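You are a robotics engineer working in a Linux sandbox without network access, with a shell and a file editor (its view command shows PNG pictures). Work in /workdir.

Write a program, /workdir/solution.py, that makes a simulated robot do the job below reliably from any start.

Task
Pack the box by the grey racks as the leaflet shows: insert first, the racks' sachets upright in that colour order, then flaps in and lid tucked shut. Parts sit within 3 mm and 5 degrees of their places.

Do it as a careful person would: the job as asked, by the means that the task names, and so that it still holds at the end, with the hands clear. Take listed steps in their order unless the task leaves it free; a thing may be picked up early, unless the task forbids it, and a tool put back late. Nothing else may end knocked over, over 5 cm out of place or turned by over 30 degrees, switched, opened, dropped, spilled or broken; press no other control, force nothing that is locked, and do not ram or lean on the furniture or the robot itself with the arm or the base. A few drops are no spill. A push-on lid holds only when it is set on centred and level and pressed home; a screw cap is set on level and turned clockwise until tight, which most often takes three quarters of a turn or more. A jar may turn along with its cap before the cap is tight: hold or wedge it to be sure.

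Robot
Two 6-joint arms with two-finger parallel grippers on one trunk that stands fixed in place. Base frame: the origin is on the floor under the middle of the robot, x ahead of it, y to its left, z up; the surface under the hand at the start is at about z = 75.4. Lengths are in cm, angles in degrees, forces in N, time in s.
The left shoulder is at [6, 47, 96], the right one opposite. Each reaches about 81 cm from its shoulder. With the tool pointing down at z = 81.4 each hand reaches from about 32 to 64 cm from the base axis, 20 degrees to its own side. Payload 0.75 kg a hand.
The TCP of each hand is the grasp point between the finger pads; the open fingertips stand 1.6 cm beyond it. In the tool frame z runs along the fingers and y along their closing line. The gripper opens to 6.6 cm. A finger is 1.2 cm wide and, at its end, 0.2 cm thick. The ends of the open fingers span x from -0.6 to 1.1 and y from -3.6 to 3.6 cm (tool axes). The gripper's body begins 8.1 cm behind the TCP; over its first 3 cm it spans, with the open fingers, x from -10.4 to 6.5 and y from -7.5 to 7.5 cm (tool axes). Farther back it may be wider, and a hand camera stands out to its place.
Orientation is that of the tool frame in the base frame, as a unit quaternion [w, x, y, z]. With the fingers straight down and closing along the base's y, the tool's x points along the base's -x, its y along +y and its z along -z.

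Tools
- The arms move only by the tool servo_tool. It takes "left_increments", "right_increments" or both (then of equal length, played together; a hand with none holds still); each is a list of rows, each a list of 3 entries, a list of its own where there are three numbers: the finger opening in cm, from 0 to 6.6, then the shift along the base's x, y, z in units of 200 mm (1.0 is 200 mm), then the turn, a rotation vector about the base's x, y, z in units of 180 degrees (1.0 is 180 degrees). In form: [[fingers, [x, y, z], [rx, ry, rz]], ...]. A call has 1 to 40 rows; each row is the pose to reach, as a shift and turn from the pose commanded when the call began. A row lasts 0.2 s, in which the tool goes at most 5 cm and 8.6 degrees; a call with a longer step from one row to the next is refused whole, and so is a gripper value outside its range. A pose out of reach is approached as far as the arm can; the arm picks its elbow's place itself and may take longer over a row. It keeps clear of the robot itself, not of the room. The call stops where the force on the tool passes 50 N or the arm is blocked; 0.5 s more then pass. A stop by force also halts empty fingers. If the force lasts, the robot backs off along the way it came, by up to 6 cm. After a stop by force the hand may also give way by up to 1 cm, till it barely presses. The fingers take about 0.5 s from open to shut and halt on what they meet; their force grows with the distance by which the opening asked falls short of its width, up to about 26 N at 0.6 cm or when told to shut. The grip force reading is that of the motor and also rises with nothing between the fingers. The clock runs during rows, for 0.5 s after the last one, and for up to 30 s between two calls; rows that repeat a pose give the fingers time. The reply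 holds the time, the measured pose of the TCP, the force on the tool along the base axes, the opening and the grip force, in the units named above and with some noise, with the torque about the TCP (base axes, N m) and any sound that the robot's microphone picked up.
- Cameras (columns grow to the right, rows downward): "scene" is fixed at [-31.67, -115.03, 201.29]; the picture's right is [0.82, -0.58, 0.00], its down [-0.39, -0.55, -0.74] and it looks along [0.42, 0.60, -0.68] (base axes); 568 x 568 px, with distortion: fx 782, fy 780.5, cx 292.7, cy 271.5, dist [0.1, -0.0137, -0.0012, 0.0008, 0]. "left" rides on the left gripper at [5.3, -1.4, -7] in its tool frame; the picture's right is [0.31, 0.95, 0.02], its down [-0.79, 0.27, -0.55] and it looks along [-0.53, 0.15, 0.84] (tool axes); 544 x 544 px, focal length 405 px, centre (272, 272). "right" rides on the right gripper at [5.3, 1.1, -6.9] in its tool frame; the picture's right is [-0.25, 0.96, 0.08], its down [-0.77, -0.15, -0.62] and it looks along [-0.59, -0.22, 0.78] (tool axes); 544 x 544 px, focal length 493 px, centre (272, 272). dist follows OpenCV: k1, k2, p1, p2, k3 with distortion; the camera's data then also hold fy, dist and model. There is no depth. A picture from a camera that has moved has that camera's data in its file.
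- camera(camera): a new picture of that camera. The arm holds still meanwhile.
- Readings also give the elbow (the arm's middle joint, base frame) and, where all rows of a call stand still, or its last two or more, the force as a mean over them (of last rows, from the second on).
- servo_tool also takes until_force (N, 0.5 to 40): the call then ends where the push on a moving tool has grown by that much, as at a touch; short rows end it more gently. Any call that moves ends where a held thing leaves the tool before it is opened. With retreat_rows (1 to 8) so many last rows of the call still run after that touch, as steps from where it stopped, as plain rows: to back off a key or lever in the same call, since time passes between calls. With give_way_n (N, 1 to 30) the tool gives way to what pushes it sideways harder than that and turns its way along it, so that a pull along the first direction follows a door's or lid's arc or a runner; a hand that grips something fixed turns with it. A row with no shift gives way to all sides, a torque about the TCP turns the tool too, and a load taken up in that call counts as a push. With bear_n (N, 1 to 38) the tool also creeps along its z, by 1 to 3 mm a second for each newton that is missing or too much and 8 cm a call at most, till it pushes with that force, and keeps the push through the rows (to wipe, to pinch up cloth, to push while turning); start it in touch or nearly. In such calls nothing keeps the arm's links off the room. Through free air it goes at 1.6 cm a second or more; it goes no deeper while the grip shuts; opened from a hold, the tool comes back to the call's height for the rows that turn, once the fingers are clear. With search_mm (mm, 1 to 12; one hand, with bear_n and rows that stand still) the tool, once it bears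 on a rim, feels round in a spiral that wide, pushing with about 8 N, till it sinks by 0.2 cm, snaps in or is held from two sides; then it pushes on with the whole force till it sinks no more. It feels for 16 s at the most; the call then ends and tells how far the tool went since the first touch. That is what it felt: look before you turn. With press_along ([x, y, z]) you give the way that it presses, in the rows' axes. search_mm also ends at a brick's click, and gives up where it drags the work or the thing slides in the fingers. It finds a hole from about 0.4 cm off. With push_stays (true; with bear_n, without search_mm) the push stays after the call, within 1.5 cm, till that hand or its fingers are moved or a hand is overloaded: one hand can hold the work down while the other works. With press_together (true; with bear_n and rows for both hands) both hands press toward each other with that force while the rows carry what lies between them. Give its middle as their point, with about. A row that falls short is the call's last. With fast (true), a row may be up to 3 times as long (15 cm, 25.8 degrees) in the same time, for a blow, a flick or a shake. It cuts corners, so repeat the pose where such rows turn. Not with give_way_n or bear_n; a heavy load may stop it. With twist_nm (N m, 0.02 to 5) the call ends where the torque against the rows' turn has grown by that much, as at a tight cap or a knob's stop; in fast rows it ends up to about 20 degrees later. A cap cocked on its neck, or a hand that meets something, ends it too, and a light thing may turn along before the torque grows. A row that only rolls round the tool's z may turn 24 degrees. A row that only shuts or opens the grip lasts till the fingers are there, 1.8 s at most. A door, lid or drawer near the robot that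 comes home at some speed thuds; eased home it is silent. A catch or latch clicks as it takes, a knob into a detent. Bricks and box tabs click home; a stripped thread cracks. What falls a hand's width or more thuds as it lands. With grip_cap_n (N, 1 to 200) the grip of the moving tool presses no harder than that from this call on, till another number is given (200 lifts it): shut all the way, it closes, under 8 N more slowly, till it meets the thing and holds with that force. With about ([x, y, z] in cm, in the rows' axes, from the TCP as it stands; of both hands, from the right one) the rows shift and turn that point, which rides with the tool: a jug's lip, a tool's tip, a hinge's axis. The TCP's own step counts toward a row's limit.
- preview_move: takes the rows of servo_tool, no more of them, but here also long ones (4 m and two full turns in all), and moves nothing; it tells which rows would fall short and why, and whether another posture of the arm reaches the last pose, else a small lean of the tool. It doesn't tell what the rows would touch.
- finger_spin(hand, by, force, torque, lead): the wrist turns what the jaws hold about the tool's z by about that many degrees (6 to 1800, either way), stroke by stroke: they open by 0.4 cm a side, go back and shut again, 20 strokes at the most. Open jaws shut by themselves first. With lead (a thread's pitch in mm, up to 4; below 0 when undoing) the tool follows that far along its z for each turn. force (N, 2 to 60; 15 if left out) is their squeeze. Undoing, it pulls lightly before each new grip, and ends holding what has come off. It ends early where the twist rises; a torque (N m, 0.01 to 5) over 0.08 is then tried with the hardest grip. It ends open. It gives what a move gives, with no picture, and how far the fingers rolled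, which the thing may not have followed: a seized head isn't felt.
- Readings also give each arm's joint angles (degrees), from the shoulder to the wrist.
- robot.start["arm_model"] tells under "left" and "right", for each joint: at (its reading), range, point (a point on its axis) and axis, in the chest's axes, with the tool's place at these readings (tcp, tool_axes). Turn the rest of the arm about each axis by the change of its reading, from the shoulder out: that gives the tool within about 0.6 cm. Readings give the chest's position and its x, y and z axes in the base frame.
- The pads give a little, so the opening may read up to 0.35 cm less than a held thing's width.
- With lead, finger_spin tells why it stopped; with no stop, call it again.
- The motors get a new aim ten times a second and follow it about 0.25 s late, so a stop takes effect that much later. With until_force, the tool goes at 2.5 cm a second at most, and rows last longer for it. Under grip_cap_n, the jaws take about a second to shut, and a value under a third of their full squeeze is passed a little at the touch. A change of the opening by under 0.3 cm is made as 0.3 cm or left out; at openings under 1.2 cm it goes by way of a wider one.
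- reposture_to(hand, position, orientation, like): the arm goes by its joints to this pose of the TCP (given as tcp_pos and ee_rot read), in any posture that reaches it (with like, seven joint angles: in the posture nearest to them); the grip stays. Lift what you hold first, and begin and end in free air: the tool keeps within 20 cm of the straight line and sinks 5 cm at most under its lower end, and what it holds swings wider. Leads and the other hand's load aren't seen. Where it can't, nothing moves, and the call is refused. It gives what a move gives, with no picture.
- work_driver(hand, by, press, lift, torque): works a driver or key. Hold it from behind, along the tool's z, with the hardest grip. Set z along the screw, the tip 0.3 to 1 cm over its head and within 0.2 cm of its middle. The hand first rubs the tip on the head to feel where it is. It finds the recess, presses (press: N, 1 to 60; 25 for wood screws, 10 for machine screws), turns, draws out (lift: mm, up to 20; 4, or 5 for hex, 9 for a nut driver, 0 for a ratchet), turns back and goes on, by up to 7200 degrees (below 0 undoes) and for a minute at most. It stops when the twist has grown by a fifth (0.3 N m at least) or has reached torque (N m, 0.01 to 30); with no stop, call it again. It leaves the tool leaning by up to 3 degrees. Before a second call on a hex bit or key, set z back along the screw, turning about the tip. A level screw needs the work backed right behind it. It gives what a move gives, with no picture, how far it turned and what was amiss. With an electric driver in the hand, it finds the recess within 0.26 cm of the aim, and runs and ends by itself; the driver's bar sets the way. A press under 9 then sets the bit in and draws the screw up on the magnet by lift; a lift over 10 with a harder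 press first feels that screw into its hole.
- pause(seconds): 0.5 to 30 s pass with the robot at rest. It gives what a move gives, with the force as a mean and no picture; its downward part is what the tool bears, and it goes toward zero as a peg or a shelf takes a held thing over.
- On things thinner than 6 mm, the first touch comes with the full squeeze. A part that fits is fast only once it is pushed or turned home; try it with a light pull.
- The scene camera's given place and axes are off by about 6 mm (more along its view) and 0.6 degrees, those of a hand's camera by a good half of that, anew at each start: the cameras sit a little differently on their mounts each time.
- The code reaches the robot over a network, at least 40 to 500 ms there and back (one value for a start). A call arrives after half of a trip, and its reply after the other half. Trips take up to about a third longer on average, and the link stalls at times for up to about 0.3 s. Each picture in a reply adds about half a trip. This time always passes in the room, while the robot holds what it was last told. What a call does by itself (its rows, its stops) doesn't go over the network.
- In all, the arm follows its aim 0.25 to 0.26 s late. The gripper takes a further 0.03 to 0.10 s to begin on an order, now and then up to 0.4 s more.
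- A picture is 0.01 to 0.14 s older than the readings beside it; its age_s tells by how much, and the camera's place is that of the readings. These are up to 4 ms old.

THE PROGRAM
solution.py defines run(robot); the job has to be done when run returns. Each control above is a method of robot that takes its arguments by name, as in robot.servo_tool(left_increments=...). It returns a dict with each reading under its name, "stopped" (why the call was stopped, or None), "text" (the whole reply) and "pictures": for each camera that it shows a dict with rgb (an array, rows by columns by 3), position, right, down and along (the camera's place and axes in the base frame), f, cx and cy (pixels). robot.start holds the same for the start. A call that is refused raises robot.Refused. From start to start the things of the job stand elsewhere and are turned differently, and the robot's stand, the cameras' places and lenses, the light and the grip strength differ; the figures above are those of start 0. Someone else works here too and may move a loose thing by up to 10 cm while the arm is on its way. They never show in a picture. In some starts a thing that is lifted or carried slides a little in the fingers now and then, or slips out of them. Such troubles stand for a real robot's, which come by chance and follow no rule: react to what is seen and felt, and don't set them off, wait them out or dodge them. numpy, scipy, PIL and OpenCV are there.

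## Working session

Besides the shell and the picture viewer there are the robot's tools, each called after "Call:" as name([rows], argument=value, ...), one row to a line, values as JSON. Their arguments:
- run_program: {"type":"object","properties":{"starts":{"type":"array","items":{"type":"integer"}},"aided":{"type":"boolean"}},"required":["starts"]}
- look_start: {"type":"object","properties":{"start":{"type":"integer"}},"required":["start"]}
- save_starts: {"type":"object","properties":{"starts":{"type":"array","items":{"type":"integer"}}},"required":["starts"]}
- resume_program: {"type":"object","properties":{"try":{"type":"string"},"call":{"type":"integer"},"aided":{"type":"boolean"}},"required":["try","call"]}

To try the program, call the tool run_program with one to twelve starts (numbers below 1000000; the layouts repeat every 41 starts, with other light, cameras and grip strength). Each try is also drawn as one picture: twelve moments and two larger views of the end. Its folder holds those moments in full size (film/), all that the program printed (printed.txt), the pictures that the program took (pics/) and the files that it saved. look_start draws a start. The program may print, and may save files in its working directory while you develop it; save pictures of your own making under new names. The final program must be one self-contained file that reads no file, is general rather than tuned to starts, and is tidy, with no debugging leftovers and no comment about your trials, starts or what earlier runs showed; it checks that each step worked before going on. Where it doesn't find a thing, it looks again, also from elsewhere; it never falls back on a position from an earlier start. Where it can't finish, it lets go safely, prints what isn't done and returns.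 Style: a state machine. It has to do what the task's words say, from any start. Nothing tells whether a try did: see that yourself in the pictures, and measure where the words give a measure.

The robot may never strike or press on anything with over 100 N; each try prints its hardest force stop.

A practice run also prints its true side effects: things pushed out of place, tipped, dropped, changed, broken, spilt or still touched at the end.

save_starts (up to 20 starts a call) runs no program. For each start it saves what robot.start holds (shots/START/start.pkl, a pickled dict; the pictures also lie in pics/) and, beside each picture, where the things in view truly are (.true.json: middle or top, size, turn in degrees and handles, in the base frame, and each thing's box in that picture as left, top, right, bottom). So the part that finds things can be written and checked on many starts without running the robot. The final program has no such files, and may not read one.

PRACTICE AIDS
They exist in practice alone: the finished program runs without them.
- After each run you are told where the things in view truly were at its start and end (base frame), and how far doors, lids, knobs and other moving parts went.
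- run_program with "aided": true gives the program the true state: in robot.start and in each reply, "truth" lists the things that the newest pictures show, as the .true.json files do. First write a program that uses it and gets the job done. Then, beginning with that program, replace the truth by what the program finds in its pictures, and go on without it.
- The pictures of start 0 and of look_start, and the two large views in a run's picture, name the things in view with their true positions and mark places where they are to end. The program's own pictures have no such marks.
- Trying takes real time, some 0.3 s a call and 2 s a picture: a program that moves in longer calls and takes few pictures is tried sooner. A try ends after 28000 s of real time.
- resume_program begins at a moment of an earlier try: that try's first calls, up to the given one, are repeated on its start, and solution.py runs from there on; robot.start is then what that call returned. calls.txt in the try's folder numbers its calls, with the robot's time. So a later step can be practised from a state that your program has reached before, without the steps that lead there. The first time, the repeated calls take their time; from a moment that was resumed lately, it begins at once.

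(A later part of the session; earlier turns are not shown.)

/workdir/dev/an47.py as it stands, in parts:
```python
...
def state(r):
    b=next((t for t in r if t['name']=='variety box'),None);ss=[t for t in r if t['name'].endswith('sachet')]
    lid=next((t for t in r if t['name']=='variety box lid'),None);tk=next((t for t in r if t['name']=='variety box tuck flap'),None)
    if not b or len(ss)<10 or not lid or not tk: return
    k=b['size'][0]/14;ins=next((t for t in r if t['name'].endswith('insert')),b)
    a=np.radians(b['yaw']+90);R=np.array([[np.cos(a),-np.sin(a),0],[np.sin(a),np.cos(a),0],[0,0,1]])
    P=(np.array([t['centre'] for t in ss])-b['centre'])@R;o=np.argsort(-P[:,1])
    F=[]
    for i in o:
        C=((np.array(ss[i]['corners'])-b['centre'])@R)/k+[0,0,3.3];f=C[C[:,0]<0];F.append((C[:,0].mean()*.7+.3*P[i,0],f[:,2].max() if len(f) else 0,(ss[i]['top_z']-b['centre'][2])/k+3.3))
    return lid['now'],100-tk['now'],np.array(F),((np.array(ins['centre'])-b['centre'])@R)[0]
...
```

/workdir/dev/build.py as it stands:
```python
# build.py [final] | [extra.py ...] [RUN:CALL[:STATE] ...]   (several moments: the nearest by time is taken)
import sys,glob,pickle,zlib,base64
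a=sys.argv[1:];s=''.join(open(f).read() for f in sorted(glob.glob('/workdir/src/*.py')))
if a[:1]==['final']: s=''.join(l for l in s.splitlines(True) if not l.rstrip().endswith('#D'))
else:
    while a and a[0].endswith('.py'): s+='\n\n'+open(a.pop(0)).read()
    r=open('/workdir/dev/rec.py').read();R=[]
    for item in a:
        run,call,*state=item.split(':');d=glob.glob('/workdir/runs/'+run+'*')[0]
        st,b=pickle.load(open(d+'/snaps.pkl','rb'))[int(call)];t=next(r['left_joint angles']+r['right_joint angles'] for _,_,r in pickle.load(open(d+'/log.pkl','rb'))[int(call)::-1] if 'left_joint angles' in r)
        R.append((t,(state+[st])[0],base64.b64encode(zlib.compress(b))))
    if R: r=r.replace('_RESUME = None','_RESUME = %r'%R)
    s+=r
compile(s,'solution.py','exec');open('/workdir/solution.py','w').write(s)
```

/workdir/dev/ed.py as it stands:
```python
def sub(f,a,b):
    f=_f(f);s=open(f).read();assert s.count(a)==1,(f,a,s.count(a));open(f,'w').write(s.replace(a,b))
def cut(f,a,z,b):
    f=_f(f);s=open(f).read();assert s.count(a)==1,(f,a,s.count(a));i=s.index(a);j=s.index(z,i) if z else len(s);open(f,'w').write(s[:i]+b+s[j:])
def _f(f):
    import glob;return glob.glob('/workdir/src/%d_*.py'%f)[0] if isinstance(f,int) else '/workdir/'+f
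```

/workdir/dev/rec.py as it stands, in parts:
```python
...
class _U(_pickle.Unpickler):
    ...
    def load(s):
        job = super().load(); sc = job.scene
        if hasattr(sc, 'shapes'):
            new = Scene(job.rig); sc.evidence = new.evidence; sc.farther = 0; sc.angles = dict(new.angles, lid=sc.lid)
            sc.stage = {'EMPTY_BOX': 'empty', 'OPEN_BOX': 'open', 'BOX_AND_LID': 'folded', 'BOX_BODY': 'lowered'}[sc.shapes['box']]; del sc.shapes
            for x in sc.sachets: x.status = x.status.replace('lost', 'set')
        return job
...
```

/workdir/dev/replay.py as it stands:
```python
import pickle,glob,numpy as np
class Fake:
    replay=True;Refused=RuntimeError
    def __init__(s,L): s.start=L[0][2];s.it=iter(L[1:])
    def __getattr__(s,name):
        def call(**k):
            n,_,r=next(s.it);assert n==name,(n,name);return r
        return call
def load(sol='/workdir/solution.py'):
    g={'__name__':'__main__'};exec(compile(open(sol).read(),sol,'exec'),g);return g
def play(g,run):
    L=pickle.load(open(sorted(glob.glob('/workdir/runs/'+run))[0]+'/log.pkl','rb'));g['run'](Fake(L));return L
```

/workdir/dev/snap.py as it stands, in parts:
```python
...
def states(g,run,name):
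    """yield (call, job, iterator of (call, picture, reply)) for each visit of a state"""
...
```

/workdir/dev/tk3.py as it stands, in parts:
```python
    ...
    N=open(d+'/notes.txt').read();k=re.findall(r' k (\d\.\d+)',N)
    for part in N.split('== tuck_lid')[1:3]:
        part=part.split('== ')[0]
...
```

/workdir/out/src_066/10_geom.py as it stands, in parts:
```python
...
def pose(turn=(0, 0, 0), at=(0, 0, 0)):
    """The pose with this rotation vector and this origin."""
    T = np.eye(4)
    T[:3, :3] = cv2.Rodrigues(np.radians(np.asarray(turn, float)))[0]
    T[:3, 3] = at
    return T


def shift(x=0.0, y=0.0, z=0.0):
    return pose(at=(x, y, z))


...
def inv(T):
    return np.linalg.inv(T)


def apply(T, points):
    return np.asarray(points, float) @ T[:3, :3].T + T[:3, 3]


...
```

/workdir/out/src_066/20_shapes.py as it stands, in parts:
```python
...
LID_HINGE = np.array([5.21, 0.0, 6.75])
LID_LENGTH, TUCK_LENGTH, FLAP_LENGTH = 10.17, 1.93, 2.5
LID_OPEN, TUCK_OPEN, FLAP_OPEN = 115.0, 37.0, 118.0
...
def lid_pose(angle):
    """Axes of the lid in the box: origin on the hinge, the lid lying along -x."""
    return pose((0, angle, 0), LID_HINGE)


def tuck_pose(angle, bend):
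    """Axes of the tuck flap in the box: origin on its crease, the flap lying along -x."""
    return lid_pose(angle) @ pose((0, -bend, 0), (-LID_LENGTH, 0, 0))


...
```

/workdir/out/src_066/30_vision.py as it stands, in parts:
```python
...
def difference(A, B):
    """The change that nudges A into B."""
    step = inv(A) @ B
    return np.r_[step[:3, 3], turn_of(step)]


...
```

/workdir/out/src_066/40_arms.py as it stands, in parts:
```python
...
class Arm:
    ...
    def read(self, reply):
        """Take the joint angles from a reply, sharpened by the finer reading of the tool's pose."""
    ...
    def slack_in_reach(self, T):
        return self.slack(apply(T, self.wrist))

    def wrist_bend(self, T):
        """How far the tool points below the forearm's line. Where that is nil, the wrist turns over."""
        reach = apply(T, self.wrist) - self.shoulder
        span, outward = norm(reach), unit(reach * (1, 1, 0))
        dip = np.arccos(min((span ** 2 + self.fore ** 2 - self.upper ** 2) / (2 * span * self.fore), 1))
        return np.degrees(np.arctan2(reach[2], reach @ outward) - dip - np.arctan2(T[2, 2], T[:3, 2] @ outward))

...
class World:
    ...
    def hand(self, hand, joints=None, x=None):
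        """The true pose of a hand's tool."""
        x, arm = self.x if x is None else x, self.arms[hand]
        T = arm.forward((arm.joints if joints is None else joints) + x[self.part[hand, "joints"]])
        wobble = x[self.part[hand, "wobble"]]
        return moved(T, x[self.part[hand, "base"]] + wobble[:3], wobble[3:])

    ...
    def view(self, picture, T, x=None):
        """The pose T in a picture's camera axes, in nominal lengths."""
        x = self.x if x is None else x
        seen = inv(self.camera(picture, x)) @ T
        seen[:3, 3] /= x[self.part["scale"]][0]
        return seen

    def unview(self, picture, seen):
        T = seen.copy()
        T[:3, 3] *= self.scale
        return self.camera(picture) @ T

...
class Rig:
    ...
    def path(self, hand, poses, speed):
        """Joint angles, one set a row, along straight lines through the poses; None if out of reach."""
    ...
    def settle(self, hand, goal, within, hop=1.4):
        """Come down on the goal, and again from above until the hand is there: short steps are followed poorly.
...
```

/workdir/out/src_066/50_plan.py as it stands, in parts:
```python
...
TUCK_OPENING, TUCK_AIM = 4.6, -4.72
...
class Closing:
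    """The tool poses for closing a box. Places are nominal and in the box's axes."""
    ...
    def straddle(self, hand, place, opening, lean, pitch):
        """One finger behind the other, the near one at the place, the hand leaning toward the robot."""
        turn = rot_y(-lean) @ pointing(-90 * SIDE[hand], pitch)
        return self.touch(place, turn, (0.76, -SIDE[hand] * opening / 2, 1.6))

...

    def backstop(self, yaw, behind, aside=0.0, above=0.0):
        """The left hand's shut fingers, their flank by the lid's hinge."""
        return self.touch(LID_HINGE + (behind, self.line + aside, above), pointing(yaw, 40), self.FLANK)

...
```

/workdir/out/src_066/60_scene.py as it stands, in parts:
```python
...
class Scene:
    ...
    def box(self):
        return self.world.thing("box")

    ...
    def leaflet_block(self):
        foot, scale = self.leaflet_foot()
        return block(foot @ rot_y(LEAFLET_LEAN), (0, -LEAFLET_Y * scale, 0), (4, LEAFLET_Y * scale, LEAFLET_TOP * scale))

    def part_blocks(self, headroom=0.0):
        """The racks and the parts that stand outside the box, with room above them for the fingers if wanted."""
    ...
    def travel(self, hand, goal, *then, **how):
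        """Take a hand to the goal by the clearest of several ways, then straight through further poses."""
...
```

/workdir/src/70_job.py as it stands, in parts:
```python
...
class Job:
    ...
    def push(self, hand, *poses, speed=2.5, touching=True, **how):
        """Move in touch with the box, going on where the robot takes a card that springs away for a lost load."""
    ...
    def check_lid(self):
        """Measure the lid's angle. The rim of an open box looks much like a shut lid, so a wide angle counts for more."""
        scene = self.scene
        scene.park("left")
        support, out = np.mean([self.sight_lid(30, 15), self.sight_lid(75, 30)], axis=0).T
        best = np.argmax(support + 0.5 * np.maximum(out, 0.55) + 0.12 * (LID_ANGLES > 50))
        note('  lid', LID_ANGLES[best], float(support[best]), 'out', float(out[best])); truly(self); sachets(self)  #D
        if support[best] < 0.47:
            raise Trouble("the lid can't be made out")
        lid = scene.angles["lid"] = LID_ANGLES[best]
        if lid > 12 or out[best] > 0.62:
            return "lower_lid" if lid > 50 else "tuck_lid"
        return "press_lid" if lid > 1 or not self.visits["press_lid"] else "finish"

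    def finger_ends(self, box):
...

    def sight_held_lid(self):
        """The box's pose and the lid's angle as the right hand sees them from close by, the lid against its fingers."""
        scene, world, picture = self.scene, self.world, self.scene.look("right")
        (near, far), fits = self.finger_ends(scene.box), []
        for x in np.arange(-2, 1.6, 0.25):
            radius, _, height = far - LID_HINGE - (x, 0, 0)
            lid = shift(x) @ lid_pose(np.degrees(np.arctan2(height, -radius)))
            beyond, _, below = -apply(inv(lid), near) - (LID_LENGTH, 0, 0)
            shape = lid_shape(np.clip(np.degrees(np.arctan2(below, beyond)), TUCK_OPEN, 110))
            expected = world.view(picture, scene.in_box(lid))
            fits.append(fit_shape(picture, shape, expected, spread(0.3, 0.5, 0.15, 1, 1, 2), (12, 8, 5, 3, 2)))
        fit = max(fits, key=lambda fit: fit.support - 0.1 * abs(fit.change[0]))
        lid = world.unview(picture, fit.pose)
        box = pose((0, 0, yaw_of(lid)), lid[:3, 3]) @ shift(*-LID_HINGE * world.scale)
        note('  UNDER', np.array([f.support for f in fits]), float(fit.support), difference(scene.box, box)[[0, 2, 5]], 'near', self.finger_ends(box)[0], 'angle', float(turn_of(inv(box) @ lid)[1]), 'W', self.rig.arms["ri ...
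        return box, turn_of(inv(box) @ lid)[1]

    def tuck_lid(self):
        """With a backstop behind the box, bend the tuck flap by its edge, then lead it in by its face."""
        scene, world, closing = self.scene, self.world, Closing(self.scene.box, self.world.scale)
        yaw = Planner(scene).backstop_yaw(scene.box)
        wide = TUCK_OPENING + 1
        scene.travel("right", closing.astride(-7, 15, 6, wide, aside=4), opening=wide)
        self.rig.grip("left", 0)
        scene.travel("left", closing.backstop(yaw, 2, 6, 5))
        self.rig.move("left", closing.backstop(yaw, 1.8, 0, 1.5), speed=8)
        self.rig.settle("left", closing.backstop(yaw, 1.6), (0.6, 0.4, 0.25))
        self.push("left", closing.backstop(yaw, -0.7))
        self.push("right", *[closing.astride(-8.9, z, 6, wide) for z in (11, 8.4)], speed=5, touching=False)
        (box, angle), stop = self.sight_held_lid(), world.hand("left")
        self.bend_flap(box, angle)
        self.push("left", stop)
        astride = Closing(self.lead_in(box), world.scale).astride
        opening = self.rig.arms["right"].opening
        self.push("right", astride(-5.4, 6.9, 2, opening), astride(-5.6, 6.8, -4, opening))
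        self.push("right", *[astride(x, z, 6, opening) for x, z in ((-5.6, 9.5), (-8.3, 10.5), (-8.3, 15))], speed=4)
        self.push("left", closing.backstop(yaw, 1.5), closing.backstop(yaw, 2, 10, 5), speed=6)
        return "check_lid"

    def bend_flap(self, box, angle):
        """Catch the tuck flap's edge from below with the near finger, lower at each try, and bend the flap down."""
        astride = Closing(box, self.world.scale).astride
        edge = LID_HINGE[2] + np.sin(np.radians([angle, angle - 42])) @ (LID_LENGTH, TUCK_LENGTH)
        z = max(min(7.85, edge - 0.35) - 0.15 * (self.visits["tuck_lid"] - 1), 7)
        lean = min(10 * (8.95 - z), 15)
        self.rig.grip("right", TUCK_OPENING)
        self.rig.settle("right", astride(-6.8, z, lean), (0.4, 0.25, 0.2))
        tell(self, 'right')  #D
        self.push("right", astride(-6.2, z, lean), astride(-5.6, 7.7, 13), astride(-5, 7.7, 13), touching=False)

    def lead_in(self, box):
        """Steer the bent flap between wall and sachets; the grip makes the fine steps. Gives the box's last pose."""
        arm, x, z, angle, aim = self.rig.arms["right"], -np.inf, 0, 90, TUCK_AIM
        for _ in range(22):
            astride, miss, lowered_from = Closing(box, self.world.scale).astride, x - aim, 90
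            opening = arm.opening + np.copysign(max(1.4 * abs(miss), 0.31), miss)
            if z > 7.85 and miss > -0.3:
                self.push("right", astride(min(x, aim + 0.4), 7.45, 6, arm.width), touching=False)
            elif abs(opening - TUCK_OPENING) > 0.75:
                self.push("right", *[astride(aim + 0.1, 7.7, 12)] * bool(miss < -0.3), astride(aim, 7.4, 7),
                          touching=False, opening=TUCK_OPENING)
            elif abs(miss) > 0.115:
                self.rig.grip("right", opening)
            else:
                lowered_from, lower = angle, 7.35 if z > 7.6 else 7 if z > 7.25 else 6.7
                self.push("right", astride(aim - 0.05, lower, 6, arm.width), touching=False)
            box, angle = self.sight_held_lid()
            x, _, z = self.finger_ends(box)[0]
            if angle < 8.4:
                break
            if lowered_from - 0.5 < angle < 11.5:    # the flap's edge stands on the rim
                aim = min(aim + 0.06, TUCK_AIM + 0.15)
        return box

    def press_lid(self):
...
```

```bash
cd /workdir && python3 - <<'E'
exec(open('dev/ed.py').read())
sub(70,'''    def sight_held_lid(self):
        """The box's pose and the lid's angle as the right hand sees them from close by, the lid against its fingers."""''',
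'''    def sight_held_lid(self, last):
        """The box's pose, not far from the last one, and the angle of its lid, which lies against the right fingers."""''')
sub(70,'''        fit = max(fits, key=lambda fit: fit.support - 0.1 * abs(fit.change[0]))
''','''        hinge = world.view(picture, last @ shift(*LID_HINGE * world.scale))
        self.fits = fits, picture  #D
        fit = max(fits, key=lambda fit: fit.support - 0.1 * abs(fit.change[0]) - 0.12 * abs(difference(hinge, fit.pose)[0]))
''')
sub(70,'self.sight_held_lid(), world.hand("left")','self.sight_held_lid(scene.box @ shift(-0.5)), world.hand("left")')
sub(70,'box, angle = self.sight_held_lid()\n','box, angle = self.sight_held_lid(box)\n')
E
python3 dev/build.py && cat > dev/an56.py <<'E'
from snap import *
from multiprocessing import Pool
def one(run):
    g=load();out=[]
    for c,job,pics in states(g,run,'tuck_lid'):
        w=job.world;B0=job.scene.box;t0=None;seq=[]
        for i,p,r in pics:
            b=[t for t in r.get('truth',[]) if t['name']=='variety box lid']
            if not b: continue
            job.scene.look=lambda h,p=p:p
            job.sight_held_lid(B0);del job.scene.look
            fits=job.fits[0];xs=np.array([g['apply'](np.linalg.inv(B0),w.unview(p,f.pose)[:3,3])[0]-5.21*w.scale for f in fits])
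            seq.append((i,xs,np.array([f.support-0.1*abs(f.change[0]) for f in fits]),g['apply'](np.linalg.inv(B0),b[0]['pivot'])[0]))
            if len(seq)>8: break
        out.append((run,seq))
    return out
runs=[d.split('/')[-1] for a in ('061','062','064','067') for d in sorted(glob.glob('/workdir/runs/'+a+'*'))]
def safe(r):
    try: return one(r)
    except Exception as e: print(r,repr(e));return []
R=sum(Pool(2).map(safe,runs),[]);pickle.dump(R,open('/workdir/out/an56.pkl','wb'))
for wgt in (0,.05,.08,.12,.18):
    bad=[];n=0
    for run,seq in R:
        last=-.5;off=None
        for i,xs,s,t in seq:
            last=xs[np.argmax(s-wgt*abs(xs-last))];off=last-t if off is None else off;n+=1
            if abs(last-t-off)>.7: bad.append('%s:%d(%.1f)'%(run[-3:],i,last-t-off))
    print(wgt,n,len(bad),*bad[:40])
E
cd dev && time timeout 570 python3 an56.py
```

```text
0 280 32 217:444(-1.1) 217:448(-1.2) 217:450(2.6) 232:437(1.8) 232:439(-1.1) 232:441(1.2) 232:443(-1.0) 232:445(-1.3) 232:447(1.6) 232:449(-1.0) 241:490(1.6) 241:515(1.7) 244:481(1.7) 261:594(-1.1) 247:554(-0.8) 253:447(-1.5) 255:488(-1.3) 255:490(-1.4) 255:492(-1.4) 255:494(-1.4) 255:496(2.0) 255:498(-1.4) 255:500(-1.4) 255:546(-1.5) 255:568(-2.0) 255:570(-1.5) 255:572(-1.4) 255:594(-0.8) 255:596(0.9) 255:618(1.3) 255:640(-1.2) 255:642(0.8)
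0.05 280 24 217:448(-1.2) 217:450(-1.2) 232:439(-1.1) 232:441(-1.1) 232:443(-1.0) 232:445(-1.0) 232:449(-0.7) 241:490(1.6) 244:483(-0.8) 244:485(-0.8) 261:594(-1.1) 255:488(-1.3) 255:490(-1.4) 255:492(-1.4) 255:494(-1.4) 255:496(-1.5) 255:498(-1.4) 255:500(-1.4) 255:546(-1.5) 255:568(-1.0) 255:594(-0.8) 255:596(-1.0) 255:618(1.3) 255:640(-0.8)
0.08 280 25 217:448(-1.2) 217:450(-1.2) 217:452(-1.8) 232:439(-1.1) 232:441(-1.1) 232:443(-1.0) 232:445(-1.0) 232:449(-0.7) 232:451(-1.0) 241:490(-0.9) 244:483(-0.8) 244:485(-0.8) 261:594(-1.1) 255:488(-1.3) 255:490(-1.4) 255:492(-1.4) 255:494(-1.4) 255:496(-1.5) 255:498(-1.4) 255:500(-1.4) 255:546(-1.5) 255:568(-1.0) 255:596(0.8) 255:618(1.3) 255:640(-0.8)
0.12 280 25 217:448(-1.2) 217:450(-1.2) 217:452(-1.8) 217:454(-1.8) 232:439(-1.1) 232:441(-1.1) 232:443(-1.0) 232:445(-1.0) 232:449(-0.7) 232:451(-1.0) 241:537(-2.4) 244:483(-0.8) 244:485(-0.8) 261:594(-0.7) 255:488(-1.3) 255:490(-1.4) 255:492(-1.4) 255:494(-1.4) 255:496(-1.5) 255:498(-1.4) 255:500(-1.4) 255:546(-1.5) 255:596(0.8) 255:618(1.3) 255:640(-0.8)
0.18 280 21 229:440(-1.1) 232:439(-1.1) 232:441(-1.1) 232:443(-1.0) 232:445(-1.0) 232:449(-0.7) 232:451(-1.0) 241:537(-2.4) 244:483(-0.8) 244:485(-0.8) 261:594(-0.7) 255:488(-1.3) 255:490(-1.4) 255:492(-1.4) 255:494(-1.4) 255:496(-1.5) 255:498(-1.4) 255:500(-1.4) 255:546(-1.5) 255:596(0.8) 255:618(-0.7)
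real	0m20.574s
user	0m36.250s
sys	0m2.747s
```

```bash
cd /workdir && python3 - <<'E'
exec(open('dev/ed.py').read())
sub(70,'''        self.fits = fits, picture  #D
        fit = max(fits, key=lambda fit: fit.support - 0.1 * abs(fit.change[0]) - 0.12 * abs(difference(hinge, fit.pose)[0]))
''','''        fit = max(fits, key=lambda fit: fit.support - 0.1 * abs(fit.change[0]) - 0.12 * abs(difference(hinge, fit.pose)[0]))
''')
sub(50,'''    def backstop(self, yaw''','''    def under_flap(self, angle, before=0.0, above=0.0):
        """The right hand's near finger as a ramp under the tuck flap's edge, with the lid at this angle."""
        x, _, z = apply(tuck_pose(angle, TUCK_OPEN), [-TUCK_LENGTH, 0, 0])
        return self.straddle("right", (x + 1.15 - before, self.line - 1.2, z - 1 + above), 6.6, 32, 28)

    def backstop(self, yaw''')
sub(70,'''        if lid > 12 or out[best] > 0.62:
            return "lower_lid" if lid > 50 else "tuck_lid"
        return "press_lid" if lid > 1 or not self.visits["press_lid"] else "finish"
''','''        if lid <= 12 and out[best] <= 0.62:
            return "press_lid" if lid > 1 or not self.visits["press_lid"] else "finish"
        if lid < 15 and self.visits["raise_lid"] <= self.visits["tuck_lid"]:
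            return "raise_lid"
        return "lower_lid" if lid > 50 else "tuck_lid"

    def raise_lid(self):
        """Raise a lid that lies too low for its tuck flap to be bent in."""
        under, lid = Closing(self.scene.box, self.world.scale).under_flap, self.scene.angles["lid"]
        self.scene.travel("right", under(lid, 2.5, 7), opening=6.6)
        self.rig.settle("right", under(lid, 2.5), (0.6, 0.8, 0.3))
        self.push("right", *map(under, np.linspace(lid, 48, 6)))
        self.push("right", under(48, 3, -0.5), under(40, 6), under(40, 6, 4), speed=5)
        self.scene.angles["lid"] = 30
        return "check_lid"
''')
sub(70,'''        astride = Closing(self.lead_in(box), world.scale).astride
        opening = self.rig.arms["right"].opening
        self.push("right", astride(-5.4, 6.9, 2, opening), astride(-5.6, 6.8, -4, opening))
''','''        box, angle = self.lead_in(box)
        astride, opening = Closing(box, world.scale).astride, self.rig.arms["right"].opening
        if angle < 11.5:
            self.push("right", astride(-5.4, 6.9, 2, opening), astride(-5.6, 6.8, -4, opening))
''')
sub(70,'''        lean = min(10 * (8.95 - z), 15)
''','''        lean = min(10 * (8.85 - z), 15)
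''')
sub(70,'astride(-5.6, 7.7, 13), astride(-5, 7.7, 13), touching=False','astride(-5.6, 7.7, 14), astride(-5, 7.7, 14), touching=False')
sub(70,'''the grip makes the fine steps. Gives the box's last pose."""''','''the grip makes the fine steps. Gives the last sighting."""''')
sub(70,'''        for _ in range(22):
''','''        for _ in range(15):
''')
sub(70,'''            if z > 7.85 and miss > -0.3:
''','''            crease = apply(lid_pose(angle), [-LID_LENGTH, 0, 0])[0]
            if z > 7.85 and angle > 23 and x < crease - 0.35:    # the flap's edge sticks on the pad until it is bent further
                self.push("right", astride(x, 7.9, 17), astride(-4.1, 7.9, 17), astride(-4.3, 8, 6), touching=False,
                          opening=TUCK_OPENING)
            elif z > 7.85 and miss > -0.3:
''')
sub(70,'''                aim = min(aim + 0.06, TUCK_AIM + 0.15)
        return box
''','''                aim = min(aim + 0.06, TUCK_AIM + 0.15)
        return box, angle
''')
sub(70,'astride(aim + 0.1, 7.7, 12)','astride(aim + 0.1, 7.7, 13)')
E
grep -h "UNDER" runs/06[1247]_*/notes.txt | sed -e 's/.*near \[ *//' | awk '{gsub(/\]/,""); if ($5>21 && $1>-6) printf "%s/%s/%s  ", $1,$3,$5}'; echo
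python3 dev/build.py && cd dev && python3 - <<'E'
from snap import *
g=load()
for run in ('067_start255','064_start241','067_start299','067_start247','067_start291','067_start249'):
    for c,job,_ in list(states(g,run,'check_lid'))[-1:]:
        C=g['Closing'](job.scene.box,job.world.scale);a=job.rig.arms['right'];P=[C.under_flap(0,2.5,7),C.under_flap(0,2.5),C.under_flap(0),C.under_flap(48),C.under_flap(40,6,4)]
        bl=job.scene.part_blocks()+[job.scene.leaflet_block()]
        print(run,job.scene.box[:2,3],round(g['yaw_of'](job.scene.box)),np.array([a.slack_in_reach(T) for T in P]),np.array([a.wrist_bend(T) for T in P]),'room',np.array([g['clearance'](g['placed'](T,g['BODY_BALLS']),bl) for T in P]),'low',min((g['placed'](T,g['BODY_BALLS'])@[0,0,1,-1]).min() for T in P)-job.world.table,job.rig.path('right',P,16) is not None)
E
```

```text
-3.48/8.24/29.69  -4.56/8.27/24.41  -3.99/8.3/28.27  -4.44/8.15/24.84  -4.72/7.89/22.46  -4.32/8.01/21.69  -4.17/7.93/21.61  -4.86/8.35/25.69  -3.62/8.87/34.51  -3.37/8.1/28.78  -3.67/8.05/26.79  -4.14/7.71/22.07  -3.92/7.69/21.54  -4.63/8.36/25.24  -4.74/8.48/25.40  -4.71/8.38/25.32  -4.02/7.99/23.52  -4.16/7.98/21.91  
067_start255 [32.06  3.54] 13 [20.63 20.18 18.92 17.12 20.12] [12.29  1.51  2.91 18.19 19.73] room [13.75  8.03  6.72 14.35 18.52] low 8.562445009088364 True
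064_start241 [53.82  4.31] 32 [7.04 6.79 4.31 1.24 7.54] [36.43 27.45 32.84 54.31 40.88] room [10.26  7.17  6.61  7.02 12.73] low 8.825908737181209 True
067_start299 [40.78  7.73] 25 [13.75 13.55 11.49  8.76 13.86] [20.57 11.08 14.38 30.52 26.17] room [12.61  6.02  5.65 13.39 17.38] low 8.612496598195165 True
067_start247 [44.33 -2.71] 21 [18.11 17.96 15.84 12.85 18.04] [16.18  5.37  8.45 25.48 22.87] room [13.18  6.43  6.39 11.38 17.93] low 8.790923461246706 True
067_start291 [47.82  5.55] 9 [11.61 11.21  9.51  7.42 11.63] [21.69 12.66 15.48 30.77 27.27] room [13.06  6.78  6.41 11.41 17.67] low 8.617585517481189 True
067_start249 [36.98  9.24] 24 [14.81 14.54 12.56  9.91 14.78] [18.61  8.54 11.6  28.09 24.81] room [12.85  5.8   5.8  13.61 17.69] low 8.80282707827945 True
```

```bash
cd /workdir && sed -i 's/z - 1 + above), 6.6, 32, 28)/z - 1 + above), 6.6, 32, 12)/' src/50_plan.py && python3 dev/build.py 067_start255:472 067_start255:549 067_start299:574 064_start241:493 && cd dev && python3 - <<'E'
from snap import *
g=load()
for run in ('067_start255','064_start241','067_start247'):
    for c,job,_ in list(states(g,run,'check_lid'))[1:2]:
        C=g['Closing'](job.scene.box,job.world.scale);a=job.rig.arms['right'];P=[C.under_flap(0,2.5,7),C.under_flap(0,2.5),C.under_flap(0),C.under_flap(48),C.under_flap(40,6,4)]
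        print(run,job.scene.box[:2,3],np.array([a.slack_in_reach(T) for T in P]),np.array([a.wrist_bend(T) for T in P]),job.rig.path('right',P,16) is not None)
E
```

```text
067_start255 [36.24  3.77] [15.52 15.92 14.36 11.57 15.13] [29.94 19.97 21.55 36.29 36.76] True
064_start241 [50.09 -0.85] [11.04 11.33  9.17  5.86 11.03] [32.92 23.12 26.48 43.67 38.82] True
067_start247 [45.51 -1.61] [13.57 14.11 12.17  8.82 13.32] [31.18 20.94 23.43 39.71 37.78] True
```

Call:
resume_program(try="067_start255", call=549, aided=true)

```text
start 255: the program ran to its end; ended at 1185 s after 70 calls; force stops 0; side effects: none; picture: runs/068_start255/film.png
truly, at the start (base frame, cm): variety box middle [44.2, 9.0, 78.2], turned -124.0 degrees; slotted insert middle [47.8, 27.8, 76.3], turned -89.0 degrees; orange sachet middle [31.7, 24.7, 78.6]; orange sachet middle [38.8, -11.9, 78.6]; lemon sachet middle [32.4, 27.7, 78.6]; lemon sachet middle [31.6, 21.8, 78.6]; apple sachet middle [39.5, -14.8, 78.6]; apple sachet middle [32.2, 33.6, 78.6]; berry sachet middle [40.1, -17.7, 78.6]; berry sachet middle [38.2, -9.0, 78.6]; grape sachet middle [40.7, -20.6, 78.6]; grape sachet middle [32.1, 30.6, 78.6]; variety box tuck flap middle [51.5, 4.0, 91.2], turned to 62.0 degrees (shut 10.0, open 80.0); variety box right dust flap middle [40.3, 2.9, 82.4], turned to 118.0 degrees (shut 0.0, open 150.0); variety box lid middle [50.0, 5.1, 85.9], turned to 115.0 degrees (shut 0.0, open 115.0); variety box left dust flap middle [48.4, 14.9, 82.4], turned to 118.0 degrees (shut 0.0, open 150.0)
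truly, at the end (base frame, cm): variety box middle [36.0, 3.4, 78.2], turned -75.0 degrees; slotted insert middle [36.1, 3.4, 76.5], turned -74.0 degrees; orange sachet middle [34.9, 8.6, 78.2]; lemon sachet middle [35.5, 6.4, 78.2]; lemon sachet middle [35.8, 5.2, 78.2]; apple sachet middle [36.1, 4.0, 78.2]; grape sachet middle [37.2, -0.6, 78.2]; sachet rack middle [31.9, 27.7, 76.4], turned -93.0 degrees; sachet rack middle [39.5, -14.8, 76.4], turned -78.0 degrees; variety box right dust flap middle [37.7, -1.9, 81.3], turned to 0.9 degrees (shut 0.0, open 150.0); variety box tuck flap middle [31.4, 2.1, 80.5], turned to 10.1 degrees (shut 10.0, open 80.0); leaflet middle [57.2, -23.0, 90.5], turned -88.0 degrees; variety box lid middle [36.0, 3.4, 81.4], turned to -0.0 degrees (shut 0.0, open 115.0); variety box left dust flap middle [34.8, 8.7, 81.3], turned to 0.9 degrees (shut 0.0, open 150.0)
truly, parts that move: variety box tuck flap turns from 10 (shut) to 80 (open) degrees: 62 at the start, -12 to 80 on the way, 10.1 at the end; variety box right dust flap turns from 0 (shut) to 150 (open) degrees: 118 at the start, -0 to 124.6 on the way, 0.9 at the end; variety box lid turns from 0 (shut) to 115 (open) degrees: 115 at the start, -0 to 115.2 on the way, -0 at the end; variety box left dust flap turns from 0 (shut) to 150 (open) degrees: 118 at the start, -0 to 118 on the way, 0.9 at the end
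The box is packed and shut.
```

Call:
resume_program(try="067_start255", call=472, aided=true)

```text
start 255: the program ran to its end; ended at 1252 s after 196 calls; force stops 0; side effects: vb box is still touched; vb box tuck is still touched; picture: runs/069_start255/film.png
truly, at the start (base frame, cm): variety box middle [44.2, 9.0, 78.2], turned -124.0 degrees; slotted insert middle [47.8, 27.8, 76.3], turned -89.0 degrees; orange sachet middle [31.7, 24.7, 78.6]; orange sachet middle [38.8, -11.9, 78.6]; lemon sachet middle [32.4, 27.7, 78.6]; lemon sachet middle [31.6, 21.8, 78.6]; apple sachet middle [39.5, -14.8, 78.6]; apple sachet middle [32.2, 33.6, 78.6]; berry sachet middle [40.1, -17.7, 78.6]; berry sachet middle [38.2, -9.0, 78.6]; grape sachet middle [40.7, -20.6, 78.6]; grape sachet middle [32.1, 30.6, 78.6]; variety box tuck flap middle [51.5, 4.0, 91.2], turned to 62.0 degrees (shut 10.0, open 80.0); variety box right dust flap middle [40.3, 2.9, 82.4], turned to 118.0 degrees (shut 0.0, open 150.0); variety box lid middle [50.0, 5.1, 85.9], turned to 115.0 degrees (shut 0.0, open 115.0); variety box left dust flap middle [48.4, 14.9, 82.4], turned to 118.0 degrees (shut 0.0, open 150.0)
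truly, at the end (base frame, cm): variety box middle [25.9, 1.4, 77.7], turned -58.0 degrees; grape sachet middle [28.4, -3.3, 78.5]; variety box tuck flap middle [19.7, -1.2, 84.6], turned to 61.2 degrees (shut 10.0, open 80.0); variety box right dust flap middle [27.7, -3.3, 81.9], turned to 13.0 degrees (shut 0.0, open 150.0); sachet rack middle [31.9, 27.7, 76.4], turned -93.0 degrees; variety box lid middle [24.4, 1.6, 83.7], turned to 34.9 degrees (shut 0.0, open 115.0); sachet rack middle [39.5, -14.8, 76.4], turned -78.0 degrees; leaflet middle [57.2, -23.0, 90.5], turned -88.0 degrees
truly, parts that move: variety box tuck flap turns from 10 (shut) to 80 (open) degrees: 62 at the start, -12 to 80 on the way, 61.2 at the end; variety box right dust flap turns from 0 (shut) to 150 (open) degrees: 118 at the start, -0 to 124.6 on the way, 13 at the end; variety box lid turns from 0 (shut) to 115 (open) degrees: 115 at the start, 2.4 to 115.2 on the way, 34.9 at the end; variety box left dust flap turns from 0 (shut) to 150 (open) degrees: 118 at the start, -0 to 118 on the way, 12.9 at the end
check_lid: the box has moved
check_lid: the box has moved
check_lid: the box can't be seen
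check_lid: the box has moved
check_lid: the box can't be seen
check_lid: the box has moved
check_lid: the box has moved
check_lid: the box has moved
check_lid: the box has moved
Not done: the lid isn't tucked shut.
```

```bash
cd /workdir && cat > dev/tl.sh <<'E'
grep -E "==|TELL r|UNDER|  lid|TROUBLE" runs/$1*/notes.txt | sed -e 's/UNDER \[[^]]*\]/UNDER/' -e 's/^\[\([0-9]*\) [0-9]*s\] */\1 /' -e 's/\([0-9]\)0 /\1 /g' | cut -c1-135 | sed -n ${2:-1},${3:-40}p
E
sh dev/tl.sh 068 1 30; sh dev/tl.sh 069 1 24
```

```text
0 == check_lid
5 lid 1 0.66 out 0.75
5 == raise_lid
8 TELL r [-3.27 -1.53 13.34] lid 43.9 b 36.4 w 6.59 G 0.0 lean 32 [34.6, 3.8, 78.2] -73.0 0  flaps 17.5 17.50
9 TELL r [-10.09  -1.64  16.3 ] lid 11.2 b 36.4 w 6.59 G 0.0 lean 32 [34.6, 3.8, 78.2] -73.0 0  flaps 4.4 4.40
9 == check_lid
14 lid 11 0.74 out 0.79
14 == raise_lid
17 TELL r [-3.25 -2.14 13.4 ] lid 44.1 b 36.6 w 6.59 G 0.1 lean 32 [35.4, 4.3, 78.2] -72.0 0  flaps 17.7 17.70
18 TELL r [-10.24  -1.95  16.4 ] lid 12.4 b 36.6 w 6.59 G 0.0 lean 32 [35.5, 4.3, 78.2] -72.0 0  flaps 4.8 4.80
18 == check_lid
23 lid 12 0.74 out 0.78
23 == raise_lid
26 TELL r [-3.3  -1.86 13.46] lid 44.3 b 36.6 w 6.59 G 0.1 lean 32 [36.3, 4.7, 78.2] -72.0 0  flaps 17.7 17.70
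27 TELL r [-10.11  -1.92  16.36] lid 13.1 b 36.6 w 6.59 G 0.0 lean 32 [36.3, 4.7, 78.2] -72.0 0  flaps 5.0 5.00
27 == check_lid
32 lid 13 0.74 out 0.78
32 == tuck_lid
39 TELL r [-8.36 -2.27  8.79] lid 12.6 b 36.7 w 5.77 G 0.0 lean 6 [35.8, 4.6, 78.2] -73.0 0  flaps 4.8 4.80
4 UNDER 0.9 [-0.58 -0.18 -2.03] near [-8.32 -3.98  8.59] angle 13.84 W 5.77
42 TELL r [-6.69 -0.66  7.69] lid 12.1 b 36.7 w 4.55 G 0.0 lean 13 [35.7, 4.6, 78.2] -73.0 0  flaps 4.6 4.60
43 TELL r [-5.34 -0.49  7.82] lid 17.0 b 75.2 w 4.59 G 0.8 lean 14 [35.8, 4.7, 78.2] -74.0 0  flaps 6.2 6.20
45 TELL r [-4.35 -0.42  8.36] lid 21.8 b 103.5 w 4.66 G 3.7 lean 8 [35.8, 4.6, 78.2] -74.0 0 thud flaps 7.9 7.90
46 UNDER 0.92 [-0.56  0.   -2.13] near [-4.38 -0.66  7.97] angle 22.26 W 4.66
47 TELL r [-4.59 -0.52  7.55] lid 10.7 b 103.0 w 4.7 G 3.9 lean 6 [36.1, 3.5, 78.2] -73.0 0  flaps 4.2 4.20
48 UNDER 0.91 [-0.5  -0.   -0.89] near [-4.75 -2.35  7.16] angle 9.67 W 4.70
49 TELL r [-4.68 -0.5   7.47] lid 9.1 b 101.6 w 4.74 G 4.5 lean 6 [36.3, 3.5, 78.2] -73.0 1  flaps 3.7 3.70
5 UNDER 0.9 [-0.39 -0.07 -1.34] near [-4.74 -2.32  7.15] angle 9.5 W 4.74
51 TELL r [-4.69 -0.52  7.23] lid 6.4 b 99.6 w 4.74 G 4.8 lean 6 [36.4, 3.6, 78.2] -73.0 1  flaps 2.9 2.90
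52 UNDER 0.9 [-0.2  -0.03 -1.38] near [-4.81 -2.33  6.86] angle 6.73 W 4.74
0 == tuck_lid
7 TELL r [-8.05 -2.17  8.76] lid 16.1 b 35.3 w 5.55 G 0.1 lean 6 [35.6, 3.4, 78.2] -74.0 0  flaps 5.9 5.90
8 UNDER 0.92 [-0.59  0.01 -1.62] near [-8.24 -2.47  8.37] angle 15.71 W 5.55
1 TELL r [-6.58 -1.83  8.24] lid 14.5 b 35.4 w 4.55 G 0.0 lean 1 [35.6, 3.4, 78.2] -74.0 0  flaps 5.4 5.40
11 TELL r [-5.09 -1.63  8.09] lid 20.7 b 71.3 w 4.62 G 2.3 lean 15 [35.7, 3.6, 78.2] -76.0 0  flaps 7.5 7.50
13 TELL r [-4.54 -1.6   8.87] lid 25.9 b 84.5 w 4.77 G 5.8 lean 9 [35.9, 3.5, 78.2] -74.0 1  flaps 9.3 9.30
14 UNDER 0.83 [-1.25 -0.12 -0.55] near [-3.73 -1.45  8.61] angle 32.57 W 4.77
15 TELL r [-4.73 -1.64  8.85] lid 24.4 b 78.3 w 4.96 G 9.1 lean 7 [35.9, 3.5, 78.3] -73.0 2  flaps 8.8 8.80
16 UNDER 0.8 [-1.33 -0.05  1.15] near [-3.85 -1.22  8.62] angle 32.72 W 4.96
17 TELL r [-6.18 -1.71  7.36] lid 8.1 b 20.0 w 5.99 G 8.5 lean 5 [35.7, 3.7, 78.4] -72.0 3  flaps 3.4 3.40
18 UNDER 0.88 [-0.49  0.27  1.2 ] near [-6.28 -0.79  6.9 ] angle 12.59 W 5.99
19 TELL r [-5.54 -1.68  8.17] lid 17.4 b 53.5 w 5.51 G 11.3 lean 7 [35.8, 3.7, 78.2] -71.0 1  flaps 6.3 6.30
2 UNDER 0.85 [-1.08  0.09 -5.73] near [-4.67 -2.25  7.69] angle 20.29 W 5.51
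21 TELL r [-5.67 -1.59  8.36] lid 19.2 b 55.0 w 5.48 G 9.8 lean 7 [35.9, 3.9, 78.1] -75.0 0  flaps 6.9 6.90
22 UNDER 0.72 [-0.41  0.17  1.51] near [-5.68 -1.03  7.69] angle 19.87 W 5.48
23 TELL r [-6.11 -1.72  7.04] lid 5.1 b 20.0 w 6.03 G 13.4 lean 6 [36.2, 3.9, 78.5] -70.0 4  flaps 2.4 2.40
24 UNDER 0.9 [0.17 0.25 2.12] near [-6.3  -0.95  6.69] angle 10.97 W 6.03
25 TELL r [-3.71 -1.77  8.12] lid 22.6 b 112.0 w 5.03 G 7.9 lean 8 [35.8, 3.0, 78.3] -65.0 2 thud flaps 8.1 8.10
26 UNDER 0.92 [-0.76  0.07  5.22] near [-3.62 -2.32  7.76] angle 25.78 W 5.03
27 TELL r [-3.92 -1.77  8.2 ] lid 23.7 b 112.0 w 5.07 G 8.4 lean 8 [35.2, 3.3, 78.2] -62.0 0  flaps 8.5 8.50
28 UNDER 0.83 [-1.19  0.1   4.12] near [-3.7 -2.2  7.7] angle 23.54 W 5.07
29 TELL r [-3.79 -1.85  8.31] lid 23.7 b 112.0 w 5.07 G 8.2 lean 7 [33.5, 3.5, 78.1] -62.0 0  flaps 8.5 8.50
3 UNDER 0.81 [-2.37  0.05  2.13] near [-3.83 -1.46  7.76] angle 22.65 W 5.07
31 TELL r [-3.88 -1.88  8.27] lid 23.5 b 112.0 w 5.07 G 8.7 lean 8 [32.6, 3.7, 78.1] -64.0 0  flaps 8.4 8.40
```

```bash
cd /workdir && sed -i "s/ -e 's\/\\\\(\[0-9\]\\\\)0 \/\\\\1 \/g'//" dev/tl.sh; cat dev/tl.sh; sh dev/tl.sh 069 25 200 | grep -v UNDER | sed -e 's/flaps.*//' | head -50
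```

```text
grep -E "==|TELL r|UNDER|  lid|TROUBLE" runs/$1*/notes.txt | sed -e 's/UNDER \[[^]]*\]/UNDER/' -e 's/^\[\([0-9]*\) [0-9]*s\] */\1 /' | cut -c1-135 | sed -n ${2:-1},${3:-40}p
33 TELL r [-3.36 -1.83  7.24] lid 13.20 b 112.00 w 5.07 G 8.00 lean 7 [33.7, 3.6, 79.0] -65.00 10  
35 TELL r [-3.71 -1.96  7.17] lid 11.00 b 112.00 w 5.14 G 10.80 lean 7 [33.3, 3.3, 78.8] -64.00 8  
37 TELL r [-4.13 -2.05  7.7 ] lid 14.90 b 112.00 w 5.11 G 9.80 lean 7 [32.7, 3.4, 78.1] -66.00 0  
39 TELL r [-3.86 -1.97  7.1 ] lid 8.90 b 112.00 w 5.11 G 10.00 lean 7 [33.7, 3.6, 78.6] -67.00 6  
43 TELL r [-4.46 -2.01  8.55] lid 16.40 b 102.30 w 6.10 G 7.80 lean -3 [32.9, 3.5, 78.1] -66.00 0  
44 TELL r [-7.74 -2.04 12.9 ] lid 28.20 b 37.30 w 5.33 G 0.10 lean 1 [31.8, 3.5, 78.2] -60.00 0 thud 
45 == check_lid
48 TROUBLE the box has moved
48 == recover
54 == check_lid
59 lid 28 0.74 out 0.78
59 == tuck_lid
66 TELL r [-7.85 -2.77  8.92] lid 18.00 b 37.30 w 5.70 G 0.20 lean 6 [30.8, 3.3, 78.2] -63.00 0  
70 TELL r [-6.71 -1.74  8.29] lid 15.50 b 37.40 w 4.51 G 0.10 lean 12 [30.8, 3.4, 78.2] -63.00 0  
71 TELL r [-4.89 -1.66  8.21] lid 21.90 b 76.50 w 4.59 G 2.00 lean 14 [30.9, 3.5, 78.2] -64.00 0  
73 TELL r [-4.41 -1.71  8.86] lid 26.10 b 89.00 w 4.70 G 5.80 lean 8 [30.9, 3.7, 78.2] -62.00 1 thud 
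75 TELL r [-4.29 -1.77  8.99] lid 25.80 b 87.80 w 4.74 G 6.40 lean 7 [31.4, 3.6, 78.3] -63.00 2 thud 
77 TELL r [-4.24 -1.72  8.86] lid 24.60 b 87.40 w 4.77 G 7.50 lean 7 [31.5, 3.5, 78.4] -61.00 3  
79 TELL r [-4.25 -1.85  8.18] lid 18.00 b 80.50 w 4.96 G 9.60 lean 7 [31.6, 3.7, 78.8] -61.00 8  
81 TELL r [-5.9  -1.79  6.83] lid 2.40 b 20.00 w 6.07 G 8.00 lean 5 [31.7, 3.9, 78.8] -64.00 8  
83 TELL r [-6.05 -1.81  6.75] lid 2.60 b 20.00 w 6.07 G 8.90 lean 6 [31.9, 3.8, 78.6] -62.00 6  
85 TELL r [-3.83 -1.84  7.87] lid 21.00 b 112.00 w 5.55 G 9.80 lean 7 [31.7, 3.0, 78.2] -56.00 1  
87 TELL r [-3.83 -1.8   7.84] lid 21.60 b 112.00 w 5.48 G 6.90 lean 7 [31.3, 2.7, 78.2] -56.00 0  
89 TELL r [-3.85 -1.83  7.84] lid 21.60 b 112.00 w 5.44 G 7.20 lean 7 [30.0, 2.8, 78.2] -54.00 0  
91 TELL r [-3.92 -1.82  7.79] lid 21.20 b 112.00 w 5.44 G 6.90 lean 7 [28.9, 3.2, 78.2] -57.00 0  
93 TELL r [-3.77 -1.84  7.75] lid 20.10 b 112.00 w 5.44 G 8.00 lean 7 [28.9, 3.4, 78.3] -58.00 2  
95 TELL r [-3.94 -1.86  7.94] lid 22.00 b 112.00 w 5.44 G 8.10 lean 7 [28.3, 2.8, 78.2] -56.00 0  
97 TELL r [-3.67 -1.83  7.37] lid 15.80 b 112.00 w 5.40 G 7.80 lean 8 [28.9, 3.1, 78.5] -63.00 5  
103 TELL r [-4.58 -2.2  13.32] lid 34.30 b 39.10 w 3.89 G 0.20 lean 2 [25.9, 1.4, 77.8] -57.00 19 thud 
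104 == check_lid
107 TROUBLE the box has moved
107 == recover
113 == check_lid
116 TROUBLE the box can't be seen
116 == recover
124 == check_lid
127 TROUBLE the box has moved
127 == recover
135 == check_lid
138 TROUBLE the box can't be seen
138 == recover
146 == check_lid
149 TROUBLE the box has moved
149 == recover
157 == check_lid
160 TROUBLE the box has moved
160 == recover
168 == check_lid
173 TROUBLE the box has moved
173 == recover
```

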